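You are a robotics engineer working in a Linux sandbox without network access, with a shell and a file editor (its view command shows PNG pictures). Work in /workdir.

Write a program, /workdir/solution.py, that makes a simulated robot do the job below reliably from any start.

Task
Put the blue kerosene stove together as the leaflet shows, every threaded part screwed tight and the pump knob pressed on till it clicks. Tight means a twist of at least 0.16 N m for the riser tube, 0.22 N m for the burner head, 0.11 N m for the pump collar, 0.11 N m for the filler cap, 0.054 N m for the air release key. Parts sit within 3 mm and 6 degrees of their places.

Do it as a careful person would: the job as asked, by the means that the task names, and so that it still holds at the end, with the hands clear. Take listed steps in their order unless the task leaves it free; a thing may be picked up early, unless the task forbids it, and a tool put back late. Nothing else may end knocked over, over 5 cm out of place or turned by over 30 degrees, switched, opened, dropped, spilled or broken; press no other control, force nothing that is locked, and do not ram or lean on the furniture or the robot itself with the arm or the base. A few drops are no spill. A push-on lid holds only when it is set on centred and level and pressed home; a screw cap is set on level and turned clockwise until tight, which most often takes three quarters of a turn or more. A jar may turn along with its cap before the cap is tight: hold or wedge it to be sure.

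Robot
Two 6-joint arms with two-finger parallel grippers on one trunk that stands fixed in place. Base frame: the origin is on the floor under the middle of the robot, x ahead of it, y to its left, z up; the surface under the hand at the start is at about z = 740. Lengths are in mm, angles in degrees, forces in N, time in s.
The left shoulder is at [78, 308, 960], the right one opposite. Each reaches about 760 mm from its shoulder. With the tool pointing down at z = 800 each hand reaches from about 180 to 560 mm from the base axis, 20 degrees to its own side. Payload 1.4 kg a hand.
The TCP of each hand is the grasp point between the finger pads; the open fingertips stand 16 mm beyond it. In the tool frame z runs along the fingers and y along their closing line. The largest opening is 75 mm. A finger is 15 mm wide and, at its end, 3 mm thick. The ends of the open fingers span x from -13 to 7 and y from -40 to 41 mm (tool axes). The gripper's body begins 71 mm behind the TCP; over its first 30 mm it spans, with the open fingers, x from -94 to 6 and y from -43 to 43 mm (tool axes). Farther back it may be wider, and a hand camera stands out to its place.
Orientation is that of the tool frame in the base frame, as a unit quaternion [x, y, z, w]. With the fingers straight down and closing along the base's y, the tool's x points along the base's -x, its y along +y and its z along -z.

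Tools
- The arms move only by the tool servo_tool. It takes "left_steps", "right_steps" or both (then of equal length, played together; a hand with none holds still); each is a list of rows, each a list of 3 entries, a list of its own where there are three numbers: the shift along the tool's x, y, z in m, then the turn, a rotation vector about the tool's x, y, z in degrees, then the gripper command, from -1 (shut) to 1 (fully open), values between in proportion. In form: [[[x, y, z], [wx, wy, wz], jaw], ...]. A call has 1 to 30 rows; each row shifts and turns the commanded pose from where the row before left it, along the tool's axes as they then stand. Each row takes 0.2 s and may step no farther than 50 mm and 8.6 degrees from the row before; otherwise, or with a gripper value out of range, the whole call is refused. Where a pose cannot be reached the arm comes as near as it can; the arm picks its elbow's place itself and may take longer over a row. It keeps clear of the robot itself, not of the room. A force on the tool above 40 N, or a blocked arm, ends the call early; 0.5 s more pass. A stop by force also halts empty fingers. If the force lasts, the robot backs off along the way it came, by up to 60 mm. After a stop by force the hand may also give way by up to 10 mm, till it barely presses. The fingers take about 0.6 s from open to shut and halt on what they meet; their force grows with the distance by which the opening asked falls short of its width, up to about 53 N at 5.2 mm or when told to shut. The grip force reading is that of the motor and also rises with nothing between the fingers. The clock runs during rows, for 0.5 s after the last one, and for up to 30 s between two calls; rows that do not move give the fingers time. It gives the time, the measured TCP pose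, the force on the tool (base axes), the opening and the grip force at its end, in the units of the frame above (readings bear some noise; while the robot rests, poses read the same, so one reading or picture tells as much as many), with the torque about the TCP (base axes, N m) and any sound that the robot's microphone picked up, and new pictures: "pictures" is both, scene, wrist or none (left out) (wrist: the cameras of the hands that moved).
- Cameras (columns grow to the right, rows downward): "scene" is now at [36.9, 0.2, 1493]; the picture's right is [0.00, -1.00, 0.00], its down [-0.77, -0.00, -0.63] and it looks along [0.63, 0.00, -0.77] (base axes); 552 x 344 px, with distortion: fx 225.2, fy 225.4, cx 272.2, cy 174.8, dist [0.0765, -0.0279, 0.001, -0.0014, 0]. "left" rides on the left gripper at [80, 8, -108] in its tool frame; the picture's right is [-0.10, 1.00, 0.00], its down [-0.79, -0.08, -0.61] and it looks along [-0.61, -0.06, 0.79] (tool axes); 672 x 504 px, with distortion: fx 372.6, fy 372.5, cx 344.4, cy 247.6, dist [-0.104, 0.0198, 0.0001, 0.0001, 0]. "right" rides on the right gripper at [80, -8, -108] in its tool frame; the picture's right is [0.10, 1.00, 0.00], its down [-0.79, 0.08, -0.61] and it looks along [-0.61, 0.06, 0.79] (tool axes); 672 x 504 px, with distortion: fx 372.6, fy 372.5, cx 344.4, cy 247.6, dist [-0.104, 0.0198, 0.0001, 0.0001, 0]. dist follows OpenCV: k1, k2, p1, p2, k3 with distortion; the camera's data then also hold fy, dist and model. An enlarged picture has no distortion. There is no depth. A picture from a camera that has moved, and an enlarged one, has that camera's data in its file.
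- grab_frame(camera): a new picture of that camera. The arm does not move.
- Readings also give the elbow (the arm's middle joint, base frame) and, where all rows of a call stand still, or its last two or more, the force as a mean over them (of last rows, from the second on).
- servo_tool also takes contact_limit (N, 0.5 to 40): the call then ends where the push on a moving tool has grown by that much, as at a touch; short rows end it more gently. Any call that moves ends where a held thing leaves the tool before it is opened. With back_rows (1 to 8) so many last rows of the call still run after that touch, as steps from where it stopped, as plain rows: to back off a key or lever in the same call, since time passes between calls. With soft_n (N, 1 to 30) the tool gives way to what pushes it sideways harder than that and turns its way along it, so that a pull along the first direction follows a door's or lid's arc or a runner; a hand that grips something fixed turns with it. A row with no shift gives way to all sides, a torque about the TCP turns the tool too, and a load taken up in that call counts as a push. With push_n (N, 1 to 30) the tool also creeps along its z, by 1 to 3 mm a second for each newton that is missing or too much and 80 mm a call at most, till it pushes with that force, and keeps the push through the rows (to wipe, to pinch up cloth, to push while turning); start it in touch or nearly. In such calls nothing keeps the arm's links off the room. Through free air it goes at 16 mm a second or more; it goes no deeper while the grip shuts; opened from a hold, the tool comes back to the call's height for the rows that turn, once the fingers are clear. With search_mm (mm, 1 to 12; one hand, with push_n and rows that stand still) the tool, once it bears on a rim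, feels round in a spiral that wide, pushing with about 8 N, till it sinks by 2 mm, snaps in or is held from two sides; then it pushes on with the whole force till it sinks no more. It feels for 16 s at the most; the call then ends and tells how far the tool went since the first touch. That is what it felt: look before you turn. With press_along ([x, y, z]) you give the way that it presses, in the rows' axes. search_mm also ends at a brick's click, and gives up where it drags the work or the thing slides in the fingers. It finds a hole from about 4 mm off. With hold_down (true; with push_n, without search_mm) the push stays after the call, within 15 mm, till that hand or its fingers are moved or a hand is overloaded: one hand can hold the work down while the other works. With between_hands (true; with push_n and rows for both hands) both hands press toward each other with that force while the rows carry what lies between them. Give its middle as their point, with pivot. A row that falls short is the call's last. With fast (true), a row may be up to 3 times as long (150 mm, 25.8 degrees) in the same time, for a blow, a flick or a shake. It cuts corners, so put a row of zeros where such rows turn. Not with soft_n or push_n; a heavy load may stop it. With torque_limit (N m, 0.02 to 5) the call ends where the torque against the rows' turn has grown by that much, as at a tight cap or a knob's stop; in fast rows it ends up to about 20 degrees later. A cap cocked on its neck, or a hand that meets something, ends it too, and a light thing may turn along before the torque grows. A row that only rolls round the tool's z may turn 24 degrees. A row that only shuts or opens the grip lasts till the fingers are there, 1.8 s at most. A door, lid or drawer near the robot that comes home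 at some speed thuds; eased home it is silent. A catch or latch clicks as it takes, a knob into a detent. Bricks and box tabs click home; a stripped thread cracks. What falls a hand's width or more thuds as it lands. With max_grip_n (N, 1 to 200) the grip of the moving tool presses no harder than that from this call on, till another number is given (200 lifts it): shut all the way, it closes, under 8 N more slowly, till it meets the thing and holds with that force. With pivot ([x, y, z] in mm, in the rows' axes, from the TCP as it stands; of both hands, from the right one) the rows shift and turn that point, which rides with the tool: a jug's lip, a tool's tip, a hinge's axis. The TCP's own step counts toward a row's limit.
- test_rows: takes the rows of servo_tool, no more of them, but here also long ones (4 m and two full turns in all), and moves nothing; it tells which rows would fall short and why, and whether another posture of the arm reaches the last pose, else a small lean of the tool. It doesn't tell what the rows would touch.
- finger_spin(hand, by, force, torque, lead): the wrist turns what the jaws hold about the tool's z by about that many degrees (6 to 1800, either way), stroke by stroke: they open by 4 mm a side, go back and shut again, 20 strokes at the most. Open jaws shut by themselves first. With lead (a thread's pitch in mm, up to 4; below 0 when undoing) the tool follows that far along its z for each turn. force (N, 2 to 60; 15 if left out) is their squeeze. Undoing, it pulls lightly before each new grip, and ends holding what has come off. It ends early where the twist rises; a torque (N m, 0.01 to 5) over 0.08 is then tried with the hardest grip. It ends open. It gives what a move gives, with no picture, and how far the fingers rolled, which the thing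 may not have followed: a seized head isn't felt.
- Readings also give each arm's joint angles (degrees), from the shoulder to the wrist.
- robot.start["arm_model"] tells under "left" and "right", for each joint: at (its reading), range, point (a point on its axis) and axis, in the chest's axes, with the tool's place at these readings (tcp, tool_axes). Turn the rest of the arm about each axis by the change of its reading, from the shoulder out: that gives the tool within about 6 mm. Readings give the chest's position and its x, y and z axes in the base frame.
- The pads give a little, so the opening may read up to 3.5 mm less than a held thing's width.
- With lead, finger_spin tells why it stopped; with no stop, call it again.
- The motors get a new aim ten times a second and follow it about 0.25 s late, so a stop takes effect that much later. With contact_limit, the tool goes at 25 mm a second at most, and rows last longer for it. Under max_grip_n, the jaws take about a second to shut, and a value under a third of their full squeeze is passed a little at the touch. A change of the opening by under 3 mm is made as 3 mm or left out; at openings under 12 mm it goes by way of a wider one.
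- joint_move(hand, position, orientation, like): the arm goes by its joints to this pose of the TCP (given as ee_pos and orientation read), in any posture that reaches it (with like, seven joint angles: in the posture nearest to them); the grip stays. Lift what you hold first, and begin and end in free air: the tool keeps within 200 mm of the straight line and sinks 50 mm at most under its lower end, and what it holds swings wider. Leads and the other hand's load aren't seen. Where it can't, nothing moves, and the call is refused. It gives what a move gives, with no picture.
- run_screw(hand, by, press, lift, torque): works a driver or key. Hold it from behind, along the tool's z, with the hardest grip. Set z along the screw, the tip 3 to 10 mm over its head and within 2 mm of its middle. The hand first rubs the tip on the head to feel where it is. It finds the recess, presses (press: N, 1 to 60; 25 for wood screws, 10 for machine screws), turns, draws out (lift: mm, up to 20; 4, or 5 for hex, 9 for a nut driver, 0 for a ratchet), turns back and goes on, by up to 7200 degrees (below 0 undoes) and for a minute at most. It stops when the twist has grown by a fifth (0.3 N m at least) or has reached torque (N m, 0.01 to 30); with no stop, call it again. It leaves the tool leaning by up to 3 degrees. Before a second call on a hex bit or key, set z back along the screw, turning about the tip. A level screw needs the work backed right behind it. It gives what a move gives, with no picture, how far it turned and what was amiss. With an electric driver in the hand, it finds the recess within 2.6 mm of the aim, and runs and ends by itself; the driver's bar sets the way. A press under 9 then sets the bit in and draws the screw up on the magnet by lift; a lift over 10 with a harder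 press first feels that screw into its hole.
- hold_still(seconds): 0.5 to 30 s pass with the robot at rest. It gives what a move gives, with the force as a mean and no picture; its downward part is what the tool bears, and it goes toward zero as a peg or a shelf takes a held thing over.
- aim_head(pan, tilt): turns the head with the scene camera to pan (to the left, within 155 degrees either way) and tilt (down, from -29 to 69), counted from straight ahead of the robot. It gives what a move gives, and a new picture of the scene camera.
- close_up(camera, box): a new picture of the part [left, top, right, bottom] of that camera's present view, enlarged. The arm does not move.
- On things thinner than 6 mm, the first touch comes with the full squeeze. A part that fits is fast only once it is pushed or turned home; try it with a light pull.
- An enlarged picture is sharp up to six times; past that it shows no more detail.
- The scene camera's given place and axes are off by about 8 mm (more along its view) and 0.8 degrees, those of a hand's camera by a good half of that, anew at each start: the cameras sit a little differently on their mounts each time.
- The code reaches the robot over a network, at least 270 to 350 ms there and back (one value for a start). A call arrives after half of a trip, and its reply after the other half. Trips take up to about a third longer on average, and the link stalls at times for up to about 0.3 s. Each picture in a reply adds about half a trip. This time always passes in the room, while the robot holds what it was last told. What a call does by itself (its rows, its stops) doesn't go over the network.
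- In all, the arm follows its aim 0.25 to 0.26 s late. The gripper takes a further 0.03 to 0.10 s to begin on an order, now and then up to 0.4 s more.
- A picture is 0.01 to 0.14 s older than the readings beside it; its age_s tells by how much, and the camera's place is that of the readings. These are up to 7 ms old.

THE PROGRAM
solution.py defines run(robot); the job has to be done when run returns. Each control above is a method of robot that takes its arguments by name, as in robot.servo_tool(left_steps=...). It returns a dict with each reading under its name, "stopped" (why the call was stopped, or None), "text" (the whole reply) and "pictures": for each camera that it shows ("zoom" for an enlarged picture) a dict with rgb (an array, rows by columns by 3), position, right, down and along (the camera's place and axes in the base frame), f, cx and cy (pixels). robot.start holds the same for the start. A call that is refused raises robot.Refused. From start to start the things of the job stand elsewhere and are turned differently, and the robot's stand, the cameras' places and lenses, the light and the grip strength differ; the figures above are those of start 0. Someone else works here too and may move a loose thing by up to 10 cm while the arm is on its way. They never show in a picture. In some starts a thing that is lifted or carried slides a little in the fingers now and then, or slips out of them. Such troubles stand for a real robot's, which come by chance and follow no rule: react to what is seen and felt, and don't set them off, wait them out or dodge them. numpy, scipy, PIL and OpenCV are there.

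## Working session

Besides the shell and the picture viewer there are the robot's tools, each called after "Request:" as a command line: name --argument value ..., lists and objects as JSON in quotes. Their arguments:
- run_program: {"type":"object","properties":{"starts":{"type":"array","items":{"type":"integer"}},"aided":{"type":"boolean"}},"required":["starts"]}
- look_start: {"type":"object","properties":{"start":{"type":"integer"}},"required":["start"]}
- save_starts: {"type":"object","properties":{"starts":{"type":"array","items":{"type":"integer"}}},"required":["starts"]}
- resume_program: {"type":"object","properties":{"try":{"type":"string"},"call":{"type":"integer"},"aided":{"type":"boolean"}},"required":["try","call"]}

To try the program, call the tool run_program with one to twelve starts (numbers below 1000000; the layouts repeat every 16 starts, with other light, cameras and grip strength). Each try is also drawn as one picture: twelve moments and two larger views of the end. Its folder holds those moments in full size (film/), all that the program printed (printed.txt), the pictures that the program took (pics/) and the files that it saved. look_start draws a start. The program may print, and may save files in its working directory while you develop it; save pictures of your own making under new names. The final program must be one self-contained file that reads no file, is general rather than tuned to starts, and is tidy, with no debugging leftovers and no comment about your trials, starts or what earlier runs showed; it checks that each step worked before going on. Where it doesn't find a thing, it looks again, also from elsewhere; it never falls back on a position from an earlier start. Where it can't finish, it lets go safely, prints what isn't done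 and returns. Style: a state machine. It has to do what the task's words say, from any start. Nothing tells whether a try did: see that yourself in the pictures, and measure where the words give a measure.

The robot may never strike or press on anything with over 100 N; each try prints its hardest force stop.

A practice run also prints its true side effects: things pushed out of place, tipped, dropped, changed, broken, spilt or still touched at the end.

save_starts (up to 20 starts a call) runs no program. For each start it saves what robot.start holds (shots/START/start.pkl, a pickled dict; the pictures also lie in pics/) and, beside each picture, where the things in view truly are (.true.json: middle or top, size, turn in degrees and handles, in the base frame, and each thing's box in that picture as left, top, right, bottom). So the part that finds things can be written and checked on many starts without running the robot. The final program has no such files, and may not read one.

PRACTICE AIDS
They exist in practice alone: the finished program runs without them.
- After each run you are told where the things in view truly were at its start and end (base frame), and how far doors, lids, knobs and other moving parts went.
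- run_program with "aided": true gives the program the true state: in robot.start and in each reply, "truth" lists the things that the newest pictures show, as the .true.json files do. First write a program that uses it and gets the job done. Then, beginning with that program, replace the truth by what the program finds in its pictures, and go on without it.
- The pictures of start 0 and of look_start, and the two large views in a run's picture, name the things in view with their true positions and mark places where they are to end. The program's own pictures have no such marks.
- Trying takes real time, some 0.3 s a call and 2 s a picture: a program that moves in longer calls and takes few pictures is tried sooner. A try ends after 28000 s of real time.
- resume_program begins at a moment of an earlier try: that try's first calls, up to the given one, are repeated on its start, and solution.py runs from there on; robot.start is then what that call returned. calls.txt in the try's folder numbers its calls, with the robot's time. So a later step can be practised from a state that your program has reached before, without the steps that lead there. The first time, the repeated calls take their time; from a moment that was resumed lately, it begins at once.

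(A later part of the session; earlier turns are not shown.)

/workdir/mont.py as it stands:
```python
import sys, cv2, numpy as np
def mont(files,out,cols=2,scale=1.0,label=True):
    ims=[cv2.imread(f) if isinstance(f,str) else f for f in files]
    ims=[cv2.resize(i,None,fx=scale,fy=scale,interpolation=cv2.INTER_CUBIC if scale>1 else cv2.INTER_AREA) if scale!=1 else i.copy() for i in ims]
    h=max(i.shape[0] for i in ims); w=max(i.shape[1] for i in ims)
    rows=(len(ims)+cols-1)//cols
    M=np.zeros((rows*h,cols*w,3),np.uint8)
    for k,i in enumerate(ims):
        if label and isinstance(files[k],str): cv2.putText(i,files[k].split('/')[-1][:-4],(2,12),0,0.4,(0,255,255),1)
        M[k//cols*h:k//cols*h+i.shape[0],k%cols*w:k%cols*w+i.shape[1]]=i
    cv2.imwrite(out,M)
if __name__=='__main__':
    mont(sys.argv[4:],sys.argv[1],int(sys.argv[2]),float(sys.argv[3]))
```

View /workdir/v/a.png

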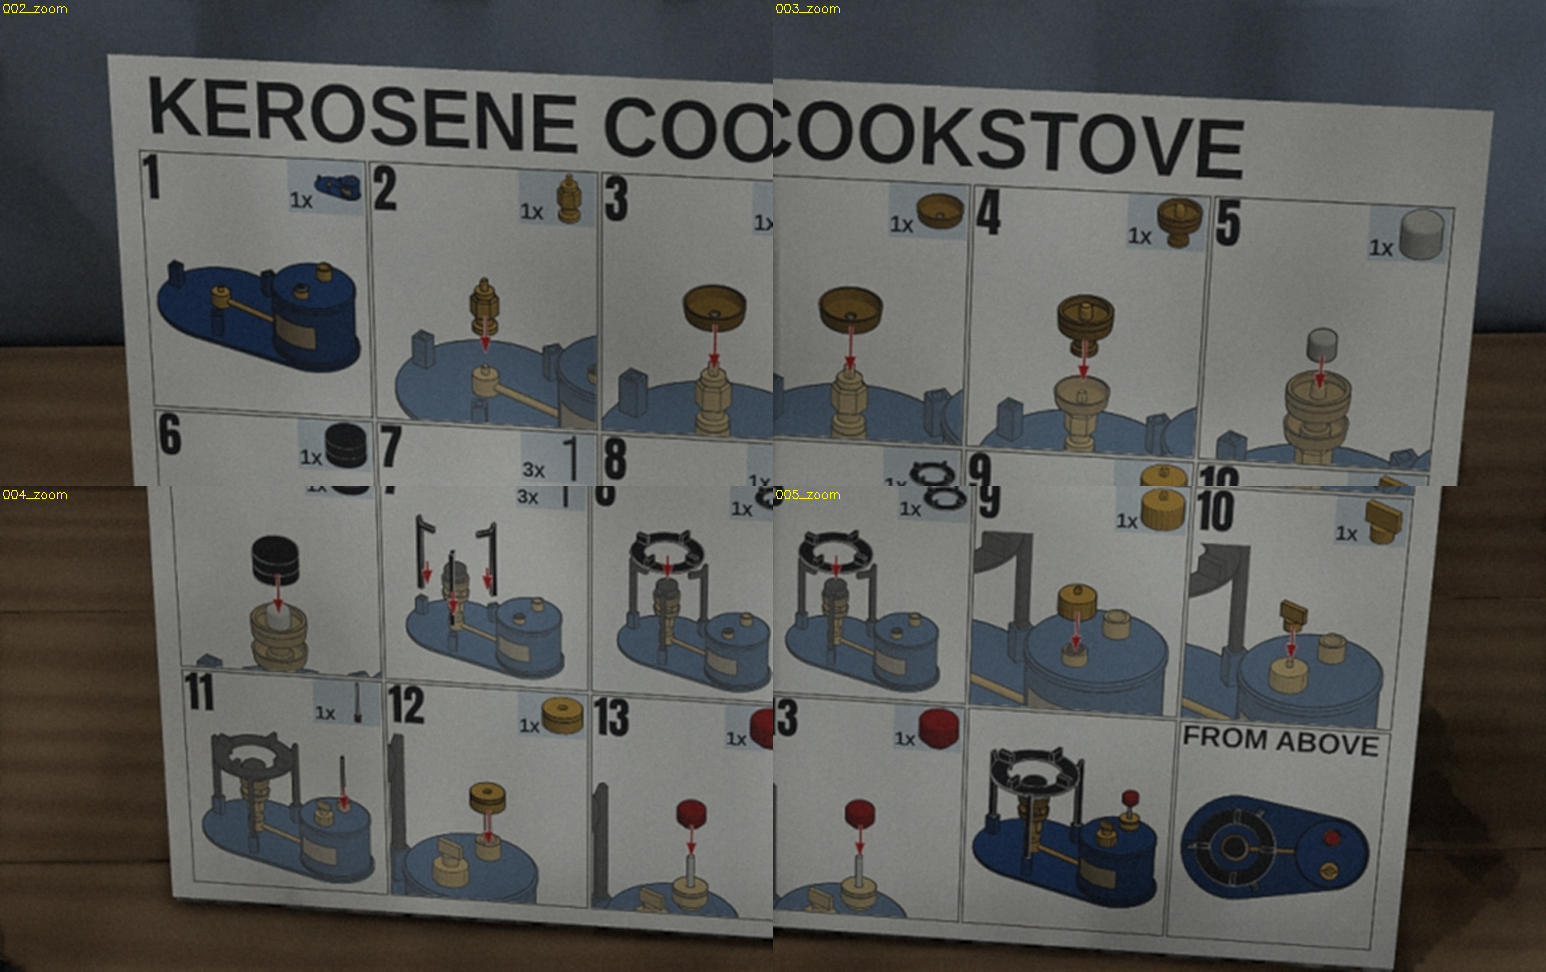

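View /workdir/v/b.png

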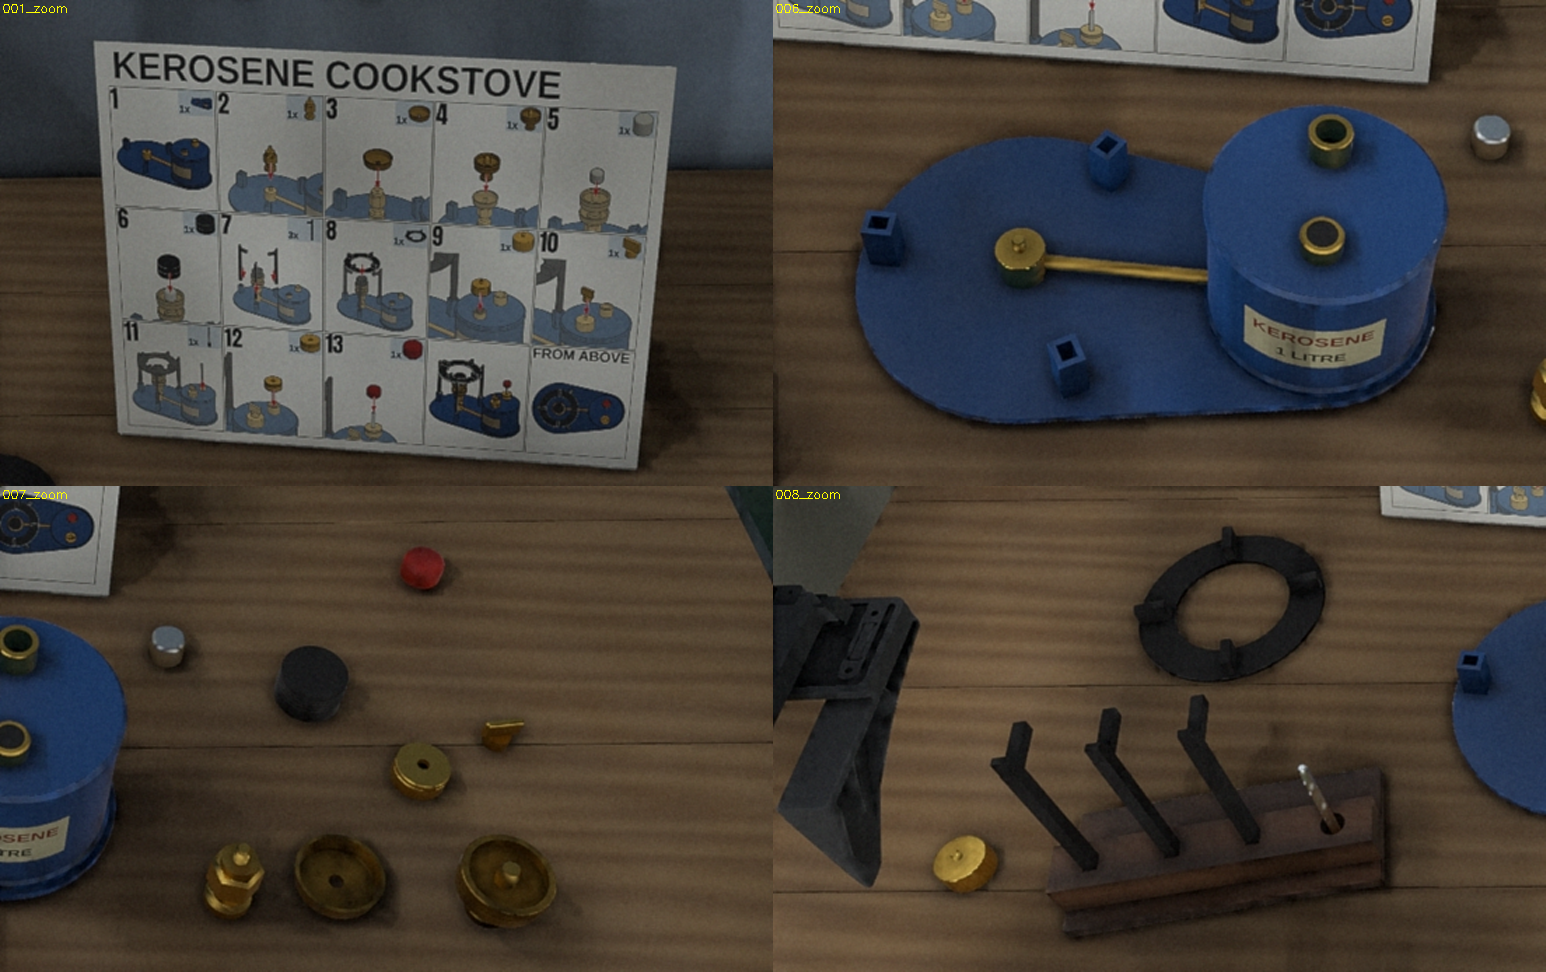

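```bash
cd /workdir; python3 - <<'EOF'
import pickle, json, cv2, numpy as np
from mont import mont
ims=[]
for s in range(16):
    d=pickle.load(open(f'shots/{s}/start.pkl','rb'))
    im=d['pictures']['scene']['rgb'][:,:,::-1]
    ims.append(im[70:290,80:470].copy())
    cv2.putText(ims[-1],str(s),(2,14),0,0.5,(0,255,255),1)
    t=json.load(open(f'shots/{s}/pics/000_scene.true.json'))
    print(s, d['chest position'], d['head pan, tilt'], d['left_ee_pos'], d['right_ee_pos'], d['pictures']['scene']['position'],d['pictures']['scene']['f'],d['pictures']['left']['f'], list(d['pictures']['left'].keys()) if s==0 else '')
    print('   ', '; '.join(f"{x['name'].replace('stove ','').replace('burner ','').replace('pump ','')} {int(x['centre'][0])},{int(x['centre'][1])},{int(x['centre'][2])} {int(x['yaw'])}" for x in t['things']))
mont(ims,'v/a.png',4,1.2)
EOF
```

```text
0 [-0.1, -0.1, 960.1] [0.2, 50.7] [287.6, 427.6, 990.8] [233.3, -497.6, 991.4] [3.690e+01 2.000e-01 1.493e+03] 225.2 372.6 ['position', 'right', 'down', 'along', 'f', 'cx', 'cy', 'fy', 'dist', 'model', 'age_s', 'rgb']
    tank 518,37,801 -97; priming cup 452,-246,746 -87; inner cap 618,-169,749 -102; outer cap 583,-254,754 -79; leg 402,407,827 -170; leg 411,358,827 -170; leg 419,309,827 -170; pot ring 617,382,750 -77; plunger 413,257,800 -80; riser tube 443,-183,769 -75; head 435,-328,763 -77; collar 522,-309,747 -69; knob 679,-345,751 -121; filler cap 401,504,752 -72; air release key 548,-362,751 -83; leg rack 412,333,759 -80
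1 [0.0, -0.0, 960.0] [-1.0, 56.0] [284.7, 432.1, 989.6] [323.2, -227.8, 993.8] [ 3.0900e+01 -1.4000e+00  1.4858e+03] 272.5 372.6 
    tank 636,47,801 -81; priming cup 365,-123,746 -126; inner cap 431,-87,749 -101; outer cap 624,-228,754 -97; leg 427,372,827 180; leg 427,322,827 180; leg 427,272,827 180; pot ring 637,366,750 -90; plunger 412,222,800 -90; riser tube 434,-144,769 -106; head 380,-266,763 -121; collar 489,-199,747 -122; knob 597,-328,751 -73; filler cap 480,526,752 -79; air release key 537,-380,751 -123; leg rack 424,297,759 -90
2 [-0.1, 0.2, 960.1] [5.5, 59.8] [279.5, 441.1, 992.2] [332.1, -213.8, 993.8] [  25.8    6.9 1480.7] 255.1 372.6 
    tank 589,58,801 -84; priming cup 463,-166,746 -70; inner cap 527,-156,749 -99; outer cap 659,-222,754 -100; leg 483,425,827 167; leg 471,376,827 167; leg 460,327,827 167; pot ring 645,404,750 -94; plunger 434,282,800 -103; riser tube 394,-123,769 -96; head 421,-330,763 -114; knob 555,-326,751 -105; filler cap 396,496,752 -82; air release key 523,-423,751 -60; leg rack 463,352,759 -103
3 [0.1, -0.1, 959.9] [3.6, 55.7] [275.8, 433.0, 990.5] [284.0, -173.8, 994.0] [  31.1    4.9 1486. ] 208.0 372.6 
    tank 540,37,801 -92; priming cup 486,-247,746 -85; inner cap 492,-185,749 -72; outer cap 612,-199,754 -90; leg 515,400,827 154; leg 493,356,827 154; leg 471,311,827 154; pot ring 665,354,750 -76; plunger 436,272,800 -116; riser tube 421,-170,769 -75; head 407,-235,763 -109; collar 483,-321,747 -63; filler cap 424,492,752 -105; air release key 403,-371,751 -54; leg rack 480,334,759 -116
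4 [0.0, -0.0, 959.9] [2.1, 51.8] [289.3, 411.5, 986.7] [221.5, -507.1, 991.8] [  35.8    3.  1491.6] 228.5 372.6 
    tank 512,-10,801 -96; priming cup 405,-281,746 -79; inner cap 549,-233,749 -108; outer cap 671,-269,754 -99; leg 457,370,827 167; leg 445,321,827 167; leg 434,272,827 167; pot ring 657,271,750 -74; plunger 408,227,800 -103; riser tube 497,-232,769 -103; head 469,-373,763 -87; collar 629,-343,747 -74; knob 564,-355,751 -83; filler cap 411,466,752 -54; air release key 513,-311,751 -54; leg rack 437,297,759 -103
5 [-0.1, -0.2, 960.0] [-0.1, 52.1] [280.5, 427.6, 992.3] [236.6, -492.3, 991.4] [ 3.5500e+01 -1.0000e-01  1.4911e+03] 214.2 372.6 
    tank 539,-1,801 -99; priming cup 384,-223,746 -105; inner cap 566,-206,749 -73; outer cap 460,-213,754 -88; leg 496,373,827 -180; leg 496,323,827 -180; leg 496,273,827 -180; pot ring 666,331,750 -96; plunger 481,223,800 -90; riser tube 388,-134,769 -84; head 464,-365,763 -93; collar 594,-320,747 -110; knob 589,-263,751 -129; filler cap 590,489,752 -56; air release key 518,-492,751 -111; leg rack 493,298,759 -90
6 [-0.1, -0.0, 960.1] [10.7, 63.7] [271.5, 444.9, 992.9] [252.6, -473.9, 991.4] [  19.7   12.4 1476. ] 264.8 372.6 
    tank 568,89,801 -97; priming cup 328,-86,746 -88; inner cap 416,-77,749 -69; outer cap 587,-154,754 -102; leg 335,360,827 -163; leg 349,312,827 -163; leg 364,265,827 -163; pot ring 656,441,750 -106; plunger 364,212,800 -73; riser tube 418,-128,769 -113; head 370,-289,763 -104; collar 430,-180,747 -92; knob 677,-227,751 -110; filler cap 425,466,752 -103; air release key 376,-355,751 -110; leg rack 354,288,759 -73
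7 [0.1, -0.1, 959.8] [4.9, 63.0] [283.9, 425.8, 991.9] [235.4, -496.2, 1018.4] [  21.6    5.8 1476.9] 227.2 372.6 
    tank 653,39,801 -89; priming cup 504,-244,746 -95; inner cap 569,-225,749 -124; outer cap 622,-281,754 -103; leg 431,347,827 169; leg 422,298,827 169; leg 412,249,827 169; pot ring 598,310,750 -84; plunger 388,203,800 -101; riser tube 468,-138,769 -57; head 381,-203,763 -55; collar 553,-322,747 -79; knob 657,-357,751 -89; filler cap 357,450,752 -71; air release key 470,-425,751 -104; leg rack 415,274,759 -101
8 [0.1, 0.1, 960.0] [4.1, 54.4] [282.7, 432.6, 990.4] [348.5, -259.1, 994.0] [  32.7    5.7 1487.8] 274.2 372.6 
    tank 553,38,801 -85; priming cup 481,-222,746 -82; inner cap 647,-211,749 -77; outer cap 553,-233,754 -101; leg 447,422,827 165; leg 435,374,827 165; leg 422,325,827 165; pot ring 620,336,750 -72; plunger 395,281,800 -105; riser tube 407,-160,769 -84; head 409,-226,763 -79; collar 514,-306,747 -63; knob 658,-344,751 -116; filler cap 550,473,752 -99; air release key 591,-301,751 -67; leg rack 426,350,759 -105
9 [0.1, -0.1, 959.9] [2.3, 57.0] [314.8, 119.5, 994.2] [332.2, -213.6, 993.5] [  29.7    3.  1484.4] 241.1 372.6 
    tank 514,34,801 -91; priming cup 358,-139,746 -127; inner cap 528,-219,749 -106; outer cap 579,-263,754 -92; leg 446,420,827 -176; leg 450,370,827 -176; leg 453,320,827 -176; pot ring 607,296,750 -90; plunger 442,269,800 -86; riser tube 450,-163,769 -98; head 391,-292,763 -76; collar 530,-356,747 -90; knob 688,-223,751 -80; filler cap 618,496,752 -97; air release key 468,-268,751 -86; leg rack 449,345,759 -86
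10 [-0.0, 0.2, 959.8] [10.2, 56.1] [283.7, 431.9, 990.5] [324.1, -226.2, 993.9] [  29.6   13.6 1485.6] 249.3 372.6 
    tank 645,35,801 -87; priming cup 427,-234,746 -108; inner cap 530,-185,749 -73; outer cap 629,-230,754 -99; leg 390,421,827 -167; leg 401,372,827 -167; leg 412,324,827 -167; pot ring 618,333,750 -111; plunger 409,272,800 -77; riser tube 471,-167,769 -127; head 489,-317,763 -97; collar 561,-267,747 -66; knob 559,-349,751 -54; filler cap 385,504,752 -72; air release key 431,-345,751 -105; leg rack 404,347,759 -77
11 [0.1, -0.1, 960.0] [2.3, 57.1] [315.0, 116.6, 994.0] [239.5, -488.1, 990.1] [  29.5    3.  1484.2] 234.7 372.6 
    tank 641,53,801 -93; priming cup 410,-177,746 -89; inner cap 531,-213,749 -93; outer cap 602,-236,754 -64; leg 376,401,827 -152; leg 399,357,827 -152; leg 422,313,827 -152; pot ring 655,406,750 -80; plunger 432,262,800 -62; riser tube 484,-144,769 -63; head 400,-337,763 -117; collar 464,-256,747 -110; knob 575,-337,751 -129; filler cap 471,540,752 -76; air release key 595,-394,751 -108; leg rack 408,334,759 -62
12 [-0.1, 0.2, 960.0] [17.4, 65.0] [275.0, 441.8, 990.1] [246.1, -479.8, 990.6] [  16.2   19.4 1474.5] 231.0 372.6 
    tank 609,54,801 -93; priming cup 447,-178,746 -95; inner cap 534,-149,749 -57; outer cap 563,-246,754 -53; leg 400,423,827 -160; leg 417,376,827 -160; leg 435,329,827 -160; pot ring 650,347,750 -72; plunger 438,277,800 -70; riser tube 604,-174,769 -66; head 368,-241,763 -70; collar 478,-298,747 -75; knob 661,-190,751 -116; filler cap 495,520,752 -58; air release key 571,-325,751 -76; leg rack 424,351,759 -70
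13 [0.1, -0.1, 960.1] [5.6, 49.2] [280.1, 433.7, 1015.8] [240.8, -487.7, 990.8] [  38.2    8.3 1495.2] 215.2 372.6 
    tank 576,35,801 -95; priming cup 391,-206,746 -54; inner cap 541,-165,749 -73; outer cap 568,-236,754 -99; leg 394,404,827 168; leg 384,355,827 168; leg 374,306,827 168; pot ring 554,332,750 -95; plunger 349,260,800 -102; riser tube 398,-139,769 -89; head 487,-322,763 -81; collar 459,-244,747 -85; knob 733,-267,751 -125; filler cap 479,540,752 -91; air release key 590,-389,751 -103; leg rack 377,331,759 -102
14 [0.2, 0.1, 960.2] [3.2, 57.5] [313.2, 113.0, 995.1] [237.1, -488.0, 990.0] [  28.9    4.2 1483.6] 283.1 372.6 
    tank 609,47,801 -91; priming cup 589,-238,746 -96; inner cap 480,-44,749 -109; outer cap 467,-149,754 -81; leg 372,363,827 -176; leg 375,313,827 -176; leg 379,263,827 -176; pot ring 559,374,750 -75; plunger 367,212,800 -86; riser tube 409,-163,769 -62; head 371,-296,763 -112; collar 468,-333,747 -58; knob 555,-346,751 -90; filler cap 414,431,752 -96; air release key 392,-401,751 -87; leg rack 374,288,759 -86
15 [-0.1, -0.1, 960.0] [-1.9, 54.7] [289.9, 418.2, 991.5] [314.2, -243.1, 1030.7] [  32.4   -2.6 1487.4] 279.1 372.6 
    tank 607,-55,801 -85; priming cup 442,-309,746 -74; inner cap 504,-273,749 -91; outer cap 619,-292,754 -125; leg 472,333,827 -179; leg 473,283,827 -180; leg 473,233,827 -180; pot ring 618,222,750 -106; plunger 458,183,800 -89; riser tube 398,-132,769 -94; head 434,-423,763 -108; collar 534,-338,747 -99; knob 794,-307,751 -115; filler cap 373,301,752 -92; air release key 538,-413,751 -111; leg rack 470,258,759 -89
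```

View /workdir/v/a.png

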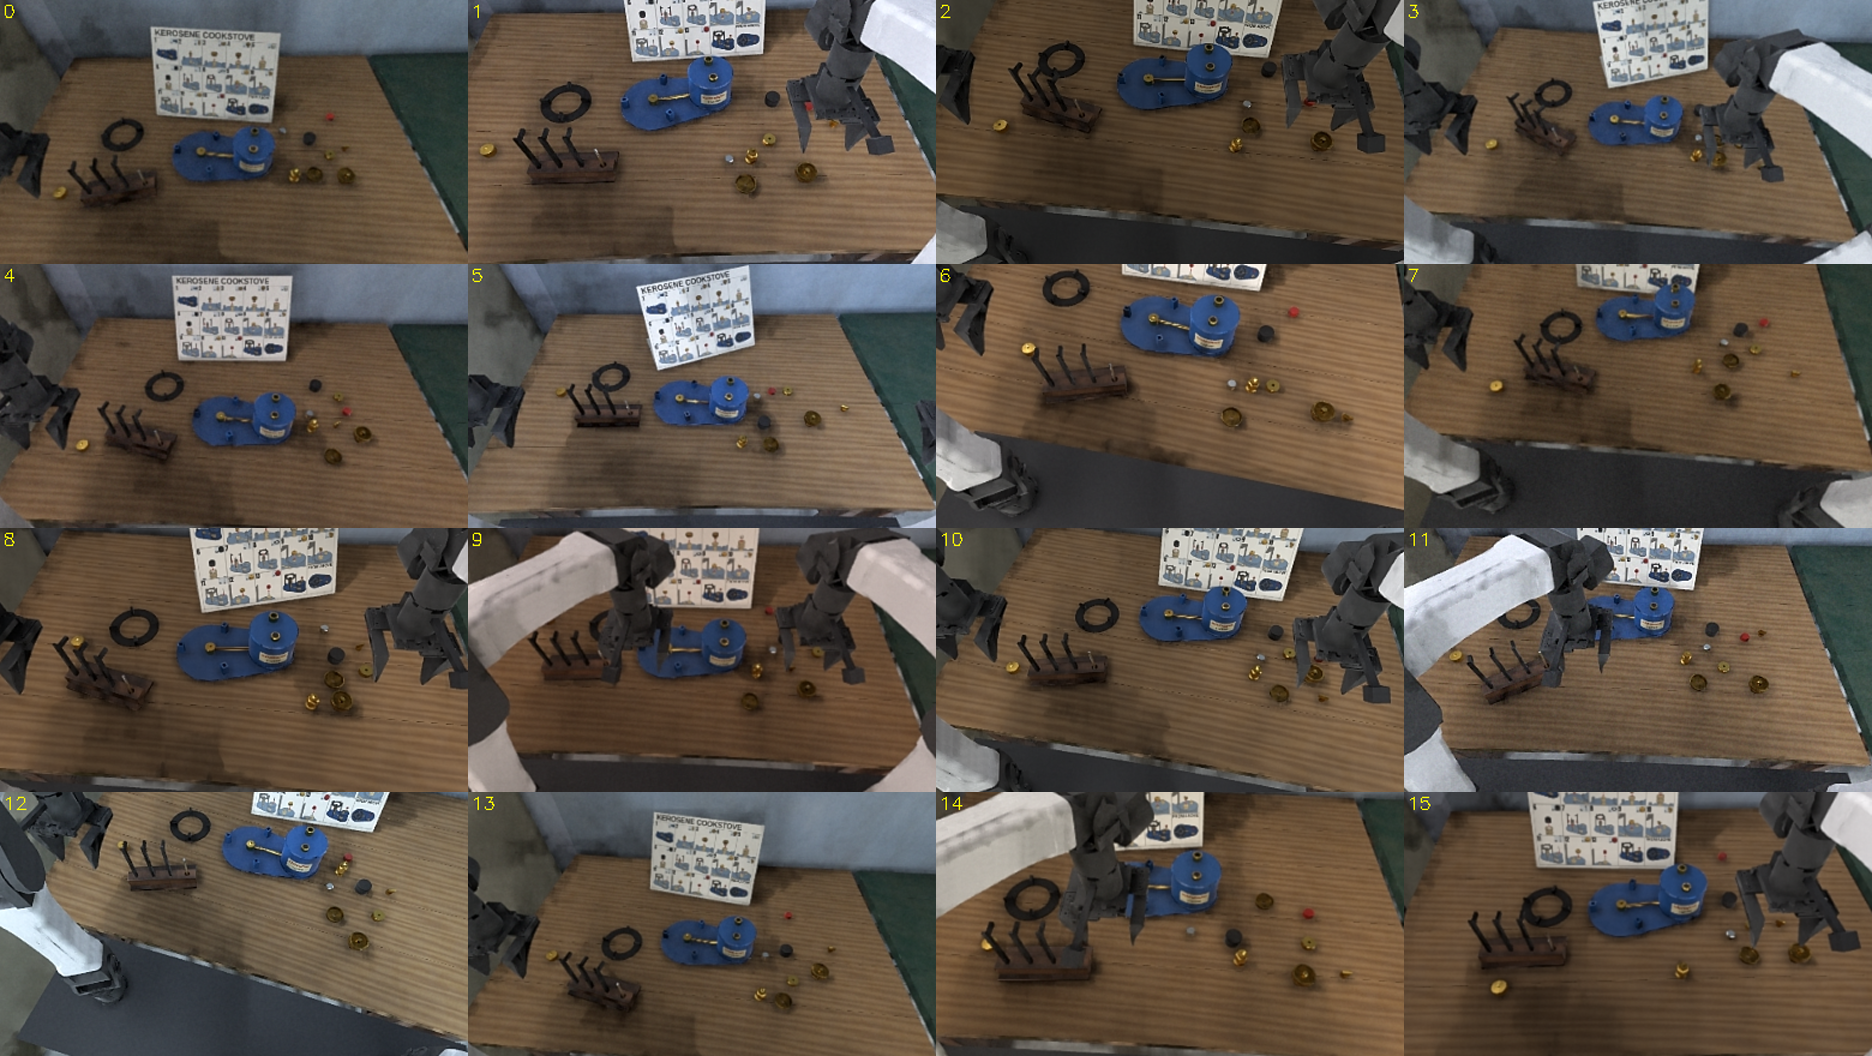

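```bash
cd /workdir
python3 - <<'EOF'
import pickle, numpy as np
from scipy.spatial.transform import Rotation as R
np.set_printoptions(precision=3,suppress=True,linewidth=150)
def fk(m,q):
    T=np.eye(4); pts=[];axs=[]
    for i in range(7):
        a=np.array(m['axis'][i]); p=np.array(m['point'][i])
        pts.append(T[:3,:3]@p+T[:3,3]); axs.append(T[:3,:3]@a)
        if not a.any(): continue
        Ri=R.from_rotvec(a/np.linalg.norm(a)*np.radians(q[i]-m['at'][i])).as_matrix()
        Ti=np.eye(4);Ti[:3,:3]=Ri;Ti[:3,3]=p-Ri@p
        T=T@Ti
    E=np.eye(4);E[:3,:3]=np.array(m['tool_axes']).T;E[:3,3]=m['tcp']
    return T@E,np.array(pts),np.array(axs)
for s in (0,9):
  d=pickle.load(open(f'shots/{s}/start.pkl','rb'))
  for h in('left','right'):
    T,p,a=fk(d['arm_model'][h],[0,0,0,90,90,90,0])
    print(h,d['arm_model'][h]['at']);print(T[:3]);print(np.c_[p,a])
EOF
cat > solution.py <<'EOF'
import numpy as np, os, sys, time
def run(robot):
    print(os.getcwd(), os.listdir('.'), sys.version, os.path.exists('/workdir/mont.py'), os.cpu_count())
    def sh(r,h='right'):
        print(r['time_s'],r[h+'_ee_pos'],r[h+'_orientation'],r[h+'_wrist_force'],r[h+'_wrist_torque'],r[h+'_joint angles'],r['stopped'])
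    sh(robot.start)
    Z=[[0,0,0],[0,0,0],1]
    r=robot.servo_tool(right_steps=[Z]*3); sh(r); print(r['text']); print([k for k in r])
    for i in range(2):
        r=robot.servo_tool(right_steps=[Z]*3); sh(r)
    r=robot.servo_tool(right_steps=[[[-0.015,0.02,0.005],[0,0,0],1]]*10); sh(r)
    for i in range(3):
        r=robot.servo_tool(right_steps=[Z]*3); sh(r)
    for i in range(8):
        r=robot.servo_tool(right_steps=[[[0,0.001,0],[0,0,0],1]]); sh(r)
    for i in range(8):
        r=robot.servo_tool(right_steps=[[[0,-0.001,0],[0,0,0],1]]); sh(r)
    for i in range(8):
        r=robot.servo_tool(right_steps=[[[0,0,0.002],[0,0,0],1]]); sh(r)
    for i in range(8):
        r=robot.servo_tool(right_steps=[[[0,0,-0.002],[0,0,0],1]]); sh(r)
    r=robot.test_rows(right_steps=[[[-0.3,0,0],[0,0,0],1]]); print(r['text'])
    r=robot.hold_still(seconds=1); print(r['text'])
EOF
```

```text
left [-24.72, 6.7, 0.0, 95.2, 78.73, 90.99, -23.93]
[[ -1.      0.      0.    281.03 ]
 [  0.      1.     -0.    300.032]
 [  0.     -0.     -1.     83.722]]
[[ 60.    300.    -40.9     0.      0.     -1.   ]
 [ 80.003 299.928  -0.      0.      1.      0.   ]
 [ 80.003 299.928  -0.      0.      0.      0.   ]
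 [ 80.03  299.937 264.006   0.      1.     -0.   ]
 [325.013 299.914 324.012   0.      1.     -0.   ]
 [364.487 299.952 250.042   1.     -0.     -0.   ]
 [324.985 299.98  214.7    -0.      0.      1.   ]]
right [-42.12, 5.18, 0.0, 96.7, 78.54, 90.52, -41.16]
[[  -1.      -0.      -0.     281.01 ]
 [  -0.       1.      -0.    -300.02 ]
 [  -0.      -0.      -1.      83.678]]
[[  60.    -300.     -40.9      0.       0.       1.   ]
 [  80.039 -299.946    0.      -0.       1.       0.   ]
 [  80.039 -299.946    0.       0.       0.       0.   ]
 [  79.992 -300.011  263.974   -0.       1.       0.   ]
 [ 325.002 -300.021  323.998   -0.       1.       0.   ]
 [ 364.486 -299.998  249.985   -1.      -0.       0.   ]
 [ 325.008 -300.015  214.693   -0.      -0.      -1.   ]]
left [31.32, 16.37, 0.0, 82.47, 80.35, 90.25, 30.76]
[[ -1.      0.      0.    281.003]
 [  0.      1.     -0.    299.914]
 [  0.     -0.     -1.     83.677]]
[[ 60.    300.    -40.9     0.      0.     -1.   ]
 [ 80.014 300.004   0.      0.      1.      0.   ]
 [ 80.014 300.004   0.      0.      0.      0.   ]
 [ 80.055 300.009 264.014   0.      1.     -0.   ]
 [325.019 299.908 323.971   0.      1.     -0.   ]
 [364.537 300.006 250.005   1.     -0.     -0.   ]
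 [324.982 299.969 214.661  -0.      0.      1.   ]]
right [14.79, 11.58, 0.0, 88.67, 79.01, 88.9, 14.3]
[[  -1.       0.      -0.     281.002]
 [   0.       1.       0.    -299.998]
 [   0.       0.      -1.      83.725]]
[[  60.    -300.     -40.9      0.       0.       1.   ]
 [  79.962 -299.996    0.       0.       1.       0.   ]
 [  79.962 -299.996    0.       0.       0.       0.   ]
 [  80.044 -299.938  263.99     0.       1.      -0.   ]
 [ 324.993 -299.999  324.035    0.       1.      -0.   ]
 [ 364.474 -300.021  250.019   -1.       0.       0.   ]
 [ 324.997 -300.016  214.719   -0.       0.      -1.   ]]
```

Request:
run_program --starts '[0]'

```text
start 0: the program ran to its end; ended at 48 s after 41 calls; force stops 0; side effects: none; picture: runs/003_start0/film.png
truly, at the start (base frame, mm): stove tank middle [518.0, 37.0, 801.0], turned -97.0 degrees; priming cup middle [452.0, -246.0, 746.0], turned -87.0 degrees; inner burner cap middle [618.0, -169.0, 749.0], turned -102.0 degrees; outer burner cap middle [583.0, -254.0, 754.0], turned -79.0 degrees; stove leg middle [402.0, 407.0, 827.0], turned -170.0 degrees; stove leg middle [411.0, 358.0, 827.0], turned -170.0 degrees; stove leg middle [419.0, 309.0, 827.0], turned -170.0 degrees; pot ring middle [617.0, 382.0, 750.0], turned -77.0 degrees; pump plunger middle [413.0, 257.0, 800.0], turned -80.0 degrees; riser tube middle [443.0, -183.0, 769.0], turned -75.0 degrees; burner head middle [435.0, -328.0, 763.0], turned -77.0 degrees; pump collar middle [522.0, -309.0, 747.0], turned -69.0 degrees; pump knob middle [679.0, -345.0, 751.0], turned -121.0 degrees; filler cap middle [401.0, 504.0, 752.0], turned -72.0 degrees; air release key middle [548.0, -362.0, 751.0], turned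 -83.0 degrees; stove leg rack middle [412.0, 333.0, 759.0], turned -80.0 degrees
truly, at the end (base frame, mm): stove tank middle [518.0, 37.0, 801.0], turned -97.0 degrees; priming cup middle [452.0, -246.0, 746.0], turned -87.0 degrees; inner burner cap middle [618.0, -169.0, 749.0], turned -102.0 degrees; outer burner cap middle [583.0, -254.0, 754.0], turned -79.0 degrees; stove leg middle [402.0, 407.0, 827.0], turned -170.0 degrees; stove leg middle [411.0, 358.0, 827.0], turned -170.0 degrees; stove leg middle [419.0, 309.0, 827.0], turned -170.0 degrees; pot ring middle [617.0, 382.0, 750.0], turned -77.0 degrees; pump plunger middle [413.0, 257.0, 800.0], turned -80.0 degrees; riser tube middle [443.0, -183.0, 769.0], turned -75.0 degrees; burner head middle [435.0, -328.0, 763.0], turned -77.0 degrees; pump collar middle [522.0, -309.0, 747.0], turned -69.0 degrees; pump knob middle [679.0, -345.0, 751.0], turned -121.0 degrees; filler cap middle [401.0, 504.0, 752.0], turned -72.0 degrees; air release key middle [548.0, -362.0, 751.0], turned -83.0 degrees; stove leg rack middle [412.0, 333.0, 759.0], turned -80.0 degrees
 937.8] [0.007, 1.0, -0.002, 0.003] [-0.2, 1.0, 3.6] [0.0, 0.09, -0.04] [0.3, 21.9, 0.0, 87.9, 69.8, 90.2, 1.1] None
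36.3 [386.9, -298.4, 935.9] [0.007, 1.0, -0.002, 0.003] [0.9, 0.5, 3.2] [-0.03, 0.1, 0.03] [0.3, 21.9, 0.0, 88.4, 69.4, 90.2, 1.1] None
37.4 [386.6, -298.2, 933.3] [0.007, 1.0, -0.002, 0.003] [-0.1, 0.8, 2.7] [-0.01, 0.1, -0.04] [0.2, 22.0, 0.0, 88.8, 68.9, 90.2, 1.1] None
38.4 [386.9, -298.3, 933.1] [0.007, 1.0, -0.002, 0.004] [-1.2, 1.2, 2.6] [-0.01, 0.06, -0.03] [0.2, 22.0, 0.0, 88.8, 68.8, 90.2, 1.1] None
39.5 [386.9, -298.4, 933.1] [0.008, 1.0, -0.002, 0.004] [-2.0, 1.2, 1.4] [0.0, -0.02, -0.04] [0.2, 22.0, 0.0, 88.8, 68.8, 90.2, 1.1] None
40.5 [386.8, -298.4, 933.1] [0.008, 1.0, -0.002, 0.003] [-2.5, 0.7, 0.5] [-0.01, -0.02, -0.03] [0.2, 22.1, 0.0, 88.8, 68.8, 90.2, 1.1] None
41.7 [386.8, -298.5, 933.1] [0.008, 1.0, -0.002, 0.003] [-4.0, 1.0, 0.0] [0.04, -0.01, 0.0] [0.2, 22.1, 0.0, 88.7, 68.9, 90.2, 1.1] None
42.7 [386.4, -298.6, 933.2] [0.008, 1.0, -0.002, 0.002] [-5.0, -0.6, -2.8] [-0.01, -0.1, -0.04] [0.2, 22.1, 0.0, 88.7, 69.0, 90.2, 1.1] None
43.7 [384.9, -298.7, 933.7] [0.008, 1.0, -0.002, -0.001] [-4.0, 1.0, -2.2] [0.02, -0.12, -0.03] [0.2, 22.1, 0.0, 88.7, 69.4, 90.2, 1.1] None
44.8 [384.2, -298.6, 934.6] [0.008, 1.0, -0.002, -0.004] [-5.9, 0.9, -2.9] [-0.02, -0.07, -0.01] [0.2, 22.1, 0.0, 88.5, 69.7, 90.2, 1.1] None
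45.8 [384.8, -298.8, 936.3] [0.008, 1.0, -0.002, -0.003] [-7.1, 0.7, -2.6] [0.01, -0.1, -0.01] [0.2, 22.1, 0.0, 88.1, 70.1, 90.2, 1.1] None
right hand would fall short: row 1 (row 1: joint 4 at its end (1 is at the shoulder); short by 202.0 mm and 0.0 degrees; no clear posture reaches the last pose from here)
time_s: 47.9
left_ee_pos: [287.5, 427.6, 990.8]
left_orientation: [-0.007, 1.0, 0.006, -0.009]
left_wrist_force: [0.4, -0.3, 0.2]
left_mean force: [-0.07, -0.12, 0.0]
left_wrist_torque: [-0.01, -0.04, 0.02]
left_grip_width: 74.9
left_grip_force: 0.0
left_joint angles: [-24.7, 6.7, 0.0, 95.2, 78.7, 91.0, -23.9]
left_elbow: [106.0, 321.0, 1222.1]
right_ee_pos: [384.8, -298.9, 936.5]
right_orientation: [0.008, 1.0, -0.002, -0.003]
right_wrist_force: [-5.9, 0.5, -2.8]
right_mean force: [-6.32, 0.45, -3.05]
right_wrist_torque: [-0.02, -0.09, -0.01]
right_grip_width: 74.9
right_grip_force: 0.0
right_joint angles: [0.2, 22.1, 0.0, 88.0, 70.1, 90.2, 1.1]
right_elbow: [178.9, -300.0, 1205.1]
chest position: [-0.1, -0.1, 960.1]
chest axes: [[1.0, 0.0, 0.0], [0.0, 1.0, 0.0], [0.0, 0.0, 1.0]]
head pan, tilt: [0.2, 50.7]
```

```bash
cd /workdir; cat runs/003*/printed.txt
```

```text
/workdir/runs/003_start0 ['.link', 'solution.py', 'printed.txt', 'pics'] 3.13.15 (main, Aug  5 2026, 12:25:43) [GCC 15.3.0] True 2
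0.0 [233.3, -497.6, 991.4] [0.009, 1.0, -0.001, -0.006] [-0.3, 0.4, 0.1] [0.01, 0.0, 0.01] [-42.1, 5.2, 0.0, 96.7, 78.5, 90.5, -41.2] None
1.3 [233.3, -497.6, 991.4] [0.009, 1.0, -0.001, -0.006] [0.6, -0.2, -0.4] [-0.01, -0.04, 0.01] [-42.1, 5.2, 0.0, 96.7, 78.5, 90.5, -41.2] None
time_s: 1.3
left_ee_pos: [287.5, 427.6, 990.8]
left_orientation: [-0.007, 1.0, 0.006, -0.009]
left_wrist_force: [-0.2, 0.5, -1.0]
left_mean force: [0.22, -0.02, 0.2]
left_wrist_torque: [0.02, 0.02, -0.03]
left_grip_width: 74.9
left_grip_force: 0.1
left_joint angles: [-24.7, 6.7, 0.0, 95.2, 78.7, 91.0, -23.9]
left_elbow: [106.0, 321.0, 1222.1]
right_ee_pos: [233.3, -497.6, 991.4]
right_orientation: [0.009, 1.0, -0.001, -0.006]
right_wrist_force: [0.6, -0.2, -0.4]
right_mean force: [-0.06, 0.02, -0.3]
right_wrist_torque: [-0.01, -0.04, 0.01]
right_grip_width: 74.9
right_grip_force: 0.1
right_joint angles: [-42.1, 5.2, 0.0, 96.7, 78.5, 90.5, -41.2]
right_elbow: [93.0, -328.9, 1223.1]
right joints allow a turn about the tool's z of: [170.0, -70.0]
chest position: [-0.1, -0.1, 960.1]
chest axes: [[1.0, 0.0, 0.0], [0.0, 1.0, 0.0], [0.0, 0.0, 1.0]]
head pan, tilt: [0.2, 50.7]
['stopped', 'text', 'time_s', 'left_ee_pos', 'left_orientation', 'left_wrist_force', 'left_mean force', 'left_wrist_torque', 'left_grip_width', 'left_grip_force', 'left_joint angles', 'left_elbow', 'right_ee_pos', 'right_orientation', 'right_wrist_force', 'right_mean force', 'right_wrist_torque', 'right_grip_width', 'right_grip_force', 'right_joint angles', 'right_elbow', "right joints allow a turn about the tool's z of", 'chest position', 'chest axes', 'head pan, tilt', 'pictures']
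2.9 [233.3, -497.6, 991.4] [0.009, 1.0, -0.001, -0.006] [0.1, -0.6, -0.6] [0.0, 0.01, -0.04] [-42.1, 5.2, 0.0, 96.7, 78.5, 90.5, -41.2] None
4.3 [233.3, -497.6, 991.4] [0.009, 1.0, -0.001, -0.006] [0.7, -0.4, -0.4] [0.0, 0.01, -0.02] [-42.1, 5.2, 0.0, 96.7, 78.5, 90.5, -41.2] None
7.2 [374.7, -301.8, 941.0] [-0.004, 1.0, -0.002, -0.016] [-6.4, -0.4, -2.5] [-0.02, 0.13, 0.08] [-0.1, 21.2, 0.0, 88.5, 72.1, 90.2, -0.6] None
8.7 [375.0, -301.1, 941.0] [0.003, 1.0, -0.002, -0.016] [-6.8, -0.5, -2.7] [0.01, 0.09, 0.05] [-0.1, 21.3, 0.0, 88.5, 72.1, 90.2, 0.1] None
10.1 [375.2, -301.0, 941.1] [0.003, 1.0, -0.002, -0.016] [-6.7, -0.8, -2.0] [-0.01, 0.07, 0.07] [-0.1, 21.3, 0.0, 88.4, 72.1, 90.2, 0.2] None
11.6 [375.4, -301.0, 941.2] [0.003, 1.0, -0.002, -0.015] [-6.6, 0.2, -2.0] [-0.04, 0.06, 0.1] [-0.1, 21.3, 0.0, 88.4, 72.1, 90.2, 0.2] None
12.6 [375.5, -301.0, 941.2] [0.003, 1.0, -0.002, -0.015] [-6.6, -0.4, -2.1] [-0.01, 0.1, 0.08] [-0.1, 21.3, 0.0, 88.4, 72.1, 90.2, 0.2] None
13.7 [376.1, -300.5, 941.4] [0.004, 1.0, -0.002, -0.015] [-8.1, -0.4, -0.8] [-0.02, 0.06, 0.05] [-0.1, 21.3, 0.0, 88.3, 72.1, 90.2, 0.3] None
14.8 [376.2, -300.5, 941.5] [0.004, 1.0, -0.002, -0.014] [-7.6, 0.2, -2.0] [-0.02, 0.07, 0.08] [-0.1, 21.4, 0.0, 88.2, 72.1, 90.2, 0.3] None
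15.8 [377.0, -299.9, 941.3] [0.004, 1.0, -0.002, -0.014] [-7.5, -0.9, -2.1] [-0.03, 0.06, 0.07] [0.0, 21.5, 0.0, 88.0, 72.1, 90.2, 0.5] None
16.9 [377.1, -298.5, 941.2] [0.004, 1.0, -0.002, -0.014] [-6.7, -0.8, -1.9] [-0.03, 0.0, 0.05] [0.3, 21.5, 0.0, 88.0, 72.1, 90.2, 0.7] None
18.0 [377.2, -298.2, 941.3] [0.004, 1.0, -0.002, -0.013] [-7.4, -1.0, -2.3] [0.01, 0.07, 0.11] [0.3, 21.5, 0.0, 88.0, 72.1, 90.2, 0.8] None
19.0 [377.4, -296.9, 941.6] [0.003, 1.0, -0.002, -0.013] [-6.2, -1.7, -1.8] [0.0, 0.05, 0.09] [0.6, 21.5, 0.0, 88.0, 72.0, 90.2, 1.0] None
20.1 [377.6, -296.1, 941.5] [0.004, 1.0, -0.002, -0.013] [-5.8, -1.2, -1.7] [-0.02, 0.06, 0.05] [0.6, 21.5, 0.0, 87.9, 72.0, 90.2, 1.1] None
21.2 [377.7, -296.1, 941.6] [0.004, 1.0, -0.002, -0.013] [-5.4, -1.1, -2.1] [-0.04, 0.07, 0.05] [0.6, 21.5, 0.0, 87.9, 72.0, 90.2, 1.1] None
22.2 [377.8, -296.1, 941.6] [0.004, 1.0, -0.002, -0.013] [-5.9, 0.2, -1.5] [0.0, 0.03, 0.02] [0.6, 21.5, 0.0, 87.9, 72.0, 90.2, 1.1] None
23.3 [378.0, -296.4, 941.6] [0.004, 1.0, -0.002, -0.012] [-5.0, -0.3, -2.0] [0.02, 0.08, 0.04] [0.6, 21.5, 0.0, 87.9, 72.0, 90.2, 1.1] None
24.4 [378.1, -297.2, 941.7] [0.005, 1.0, -0.002, -0.012] [-6.0, -0.2, -1.7] [-0.04, 0.04, 0.04] [0.5, 21.6, 0.0, 87.8, 72.0, 90.2, 1.1] None
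25.4 [378.2, -297.4, 941.7] [0.006, 1.0, -0.001, -0.012] [-5.4, -0.6, -0.4] [-0.04, 0.06, 0.04] [0.4, 21.6, 0.0, 87.8, 72.0, 90.2, 1.1] None
26.5 [378.3, -297.8, 941.6] [0.006, 1.0, -0.001, -0.012] [-6.3, 0.8, -1.7] [-0.01, 0.03, 0.02] [0.4, 21.6, 0.0, 87.8, 72.0, 90.2, 1.1] None
27.6 [378.5, -297.9, 941.7] [0.006, 1.0, -0.001, -0.012] [-6.7, 1.0, -1.4] [-0.04, 0.08, -0.01] [0.3, 21.6, 0.0, 87.8, 72.0, 90.2, 1.1] None
28.7 [378.6, -298.0, 941.7] [0.007, 1.0, -0.002, -0.011] [-6.2, -0.4, -0.9] [-0.01, 0.08, -0.01] [0.3, 21.6, 0.0, 87.7, 72.0, 90.2, 1.1] None
29.7 [378.9, -297.7, 941.5] [0.007, 1.0, -0.002, -0.011] [-5.0, 0.8, -0.8] [0.01, 0.08, -0.02] [0.3, 21.6, 0.0, 87.7, 72.0, 90.2, 1.1] None
30.8 [380.5, -298.0, 941.1] [0.007, 1.0, -0.002, -0.008] [-3.5, 2.1, -0.5] [-0.02, 0.12, 0.0] [0.3, 21.7, 0.0, 87.7, 71.6, 90.2, 1.1] None
32.0 [382.5, -297.9, 940.7] [0.007, 1.0, -0.002, -0.004] [-2.6, 1.0, 1.9] [-0.01, 0.13, -0.01] [0.3, 21.7, 0.0, 87.7, 71.1, 90.2, 1.1] None
33.0 [383.9, -298.2, 940.4] [0.007, 1.0, -0.002, -0.001] [-0.5, 1.1, 1.7] [-0.02, 0.11, -0.04] [0.3, 21.7, 0.0, 87.8, 70.7, 90.2, 1.1] None
34.1 [385.8, -298.2, 939.8] [0.007, 1.0, -0.002, 0.003] [1.9, 0.2, 2.7] [-0.02, 0.09, -0.04] [0.3, 21.7, 0.0, 87.8, 70.2, 90.2, 1.1] None
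35.2 [386.8, -298.1, 937.8] [0.007, 1.0, -0.002, 0.003] [-0.2, 1.0, 3.6] [0.0, 0.09, -0.04] [0.3, 21.9, 0.0, 87.9, 69.8, 90.2, 1.1] None
36.3 [386.9, -298.4, 935.9] [0.007, 1.0, -0.002, 0.003] [0.9, 0.5, 3.2] [-0.03, 0.1, 0.03] [0.3, 21.9, 0.0, 88.4, 69.4, 90.2, 1.1] None
37.4 [386.6, -298.2, 933.3] [0.007, 1.0, -0.002, 0.003] [-0.1, 0.8, 2.7] [-0.01, 0.1, -0.04] [0.2, 22.0, 0.0, 88.8, 68.9, 90.2, 1.1] None
38.4 [386.9, -298.3, 933.1] [0.007, 1.0, -0.002, 0.004] [-1.2, 1.2, 2.6] [-0.01, 0.06, -0.03] [0.2, 22.0, 0.0, 88.8, 68.8, 90.2, 1.1] None
39.5 [386.9, -298.4, 933.1] [0.008, 1.0, -0.002, 0.004] [-2.0, 1.2, 1.4] [0.0, -0.02, -0.04] [0.2, 22.0, 0.0, 88.8, 68.8, 90.2, 1.1] None
40.5 [386.8, -298.4, 933.1] [0.008, 1.0, -0.002, 0.003] [-2.5, 0.7, 0.5] [-0.01, -0.02, -0.03] [0.2, 22.1, 0.0, 88.8, 68.8, 90.2, 1.1] None
41.7 [386.8, -298.5, 933.1] [0.008, 1.0, -0.002, 0.003] [-4.0, 1.0, 0.0] [0.04, -0.01, 0.0] [0.2, 22.1, 0.0, 88.7, 68.9, 90.2, 1.1] None
42.7 [386.4, -298.6, 933.2] [0.008, 1.0, -0.002, 0.002] [-5.0, -0.6, -2.8] [-0.01, -0.1, -0.04] [0.2, 22.1, 0.0, 88.7, 69.0, 90.2, 1.1] None
43.7 [384.9, -298.7, 933.7] [0.008, 1.0, -0.002, -0.001] [-4.0, 1.0, -2.2] [0.02, -0.12, -0.03] [0.2, 22.1, 0.0, 88.7, 69.4, 90.2, 1.1] None
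44.8 [384.2, -298.6, 934.6] [0.008, 1.0, -0.002, -0.004] [-5.9, 0.9, -2.9] [-0.02, -0.07, -0.01] [0.2, 22.1, 0.0, 88.5, 69.7, 90.2, 1.1] None
45.8 [384.8, -298.8, 936.3] [0.008, 1.0, -0.002, -0.003] [-7.1, 0.7, -2.6] [0.01, -0.1, -0.01] [0.2, 22.1, 0.0, 88.1, 70.1, 90.2, 1.1] None
right hand would fall short: row 1 (row 1: joint 4 at its end (1 is at the shoulder); short by 202.0 mm and 0.0 degrees; no clear posture reaches the last pose from here)
time_s: 47.9
left_ee_pos: [287.5, 427.6, 990.8]
left_orientation: [-0.007, 1.0, 0.006, -0.009]
left_wrist_force: [0.4, -0.3, 0.2]
left_mean force: [-0.07, -0.12, 0.0]
left_wrist_torque: [-0.01, -0.04, 0.02]
left_grip_width: 74.9
left_grip_force: 0.0
left_joint angles: [-24.7, 6.7, 0.0, 95.2, 78.7, 91.0, -23.9]
left_elbow: [106.0, 321.0, 1222.1]
right_ee_pos: [384.8, -298.9, 936.5]
right_orientation: [0.008, 1.0, -0.002, -0.003]
right_wrist_force: [-5.9, 0.5, -2.8]
right_mean force: [-6.32, 0.45, -3.05]
right_wrist_torque: [-0.02, -0.09, -0.01]
right_grip_width: 74.9
right_grip_force: 0.0
right_joint angles: [0.2, 22.1, 0.0, 88.0, 70.1, 90.2, 1.1]
right_elbow: [178.9, -300.0, 1205.1]
chest position: [-0.1, -0.1, 960.1]
chest axes: [[1.0, 0.0, 0.0], [0.0, 1.0, 0.0], [0.0, 0.0, 1.0]]
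head pan, tilt: [0.2, 50.7]
```

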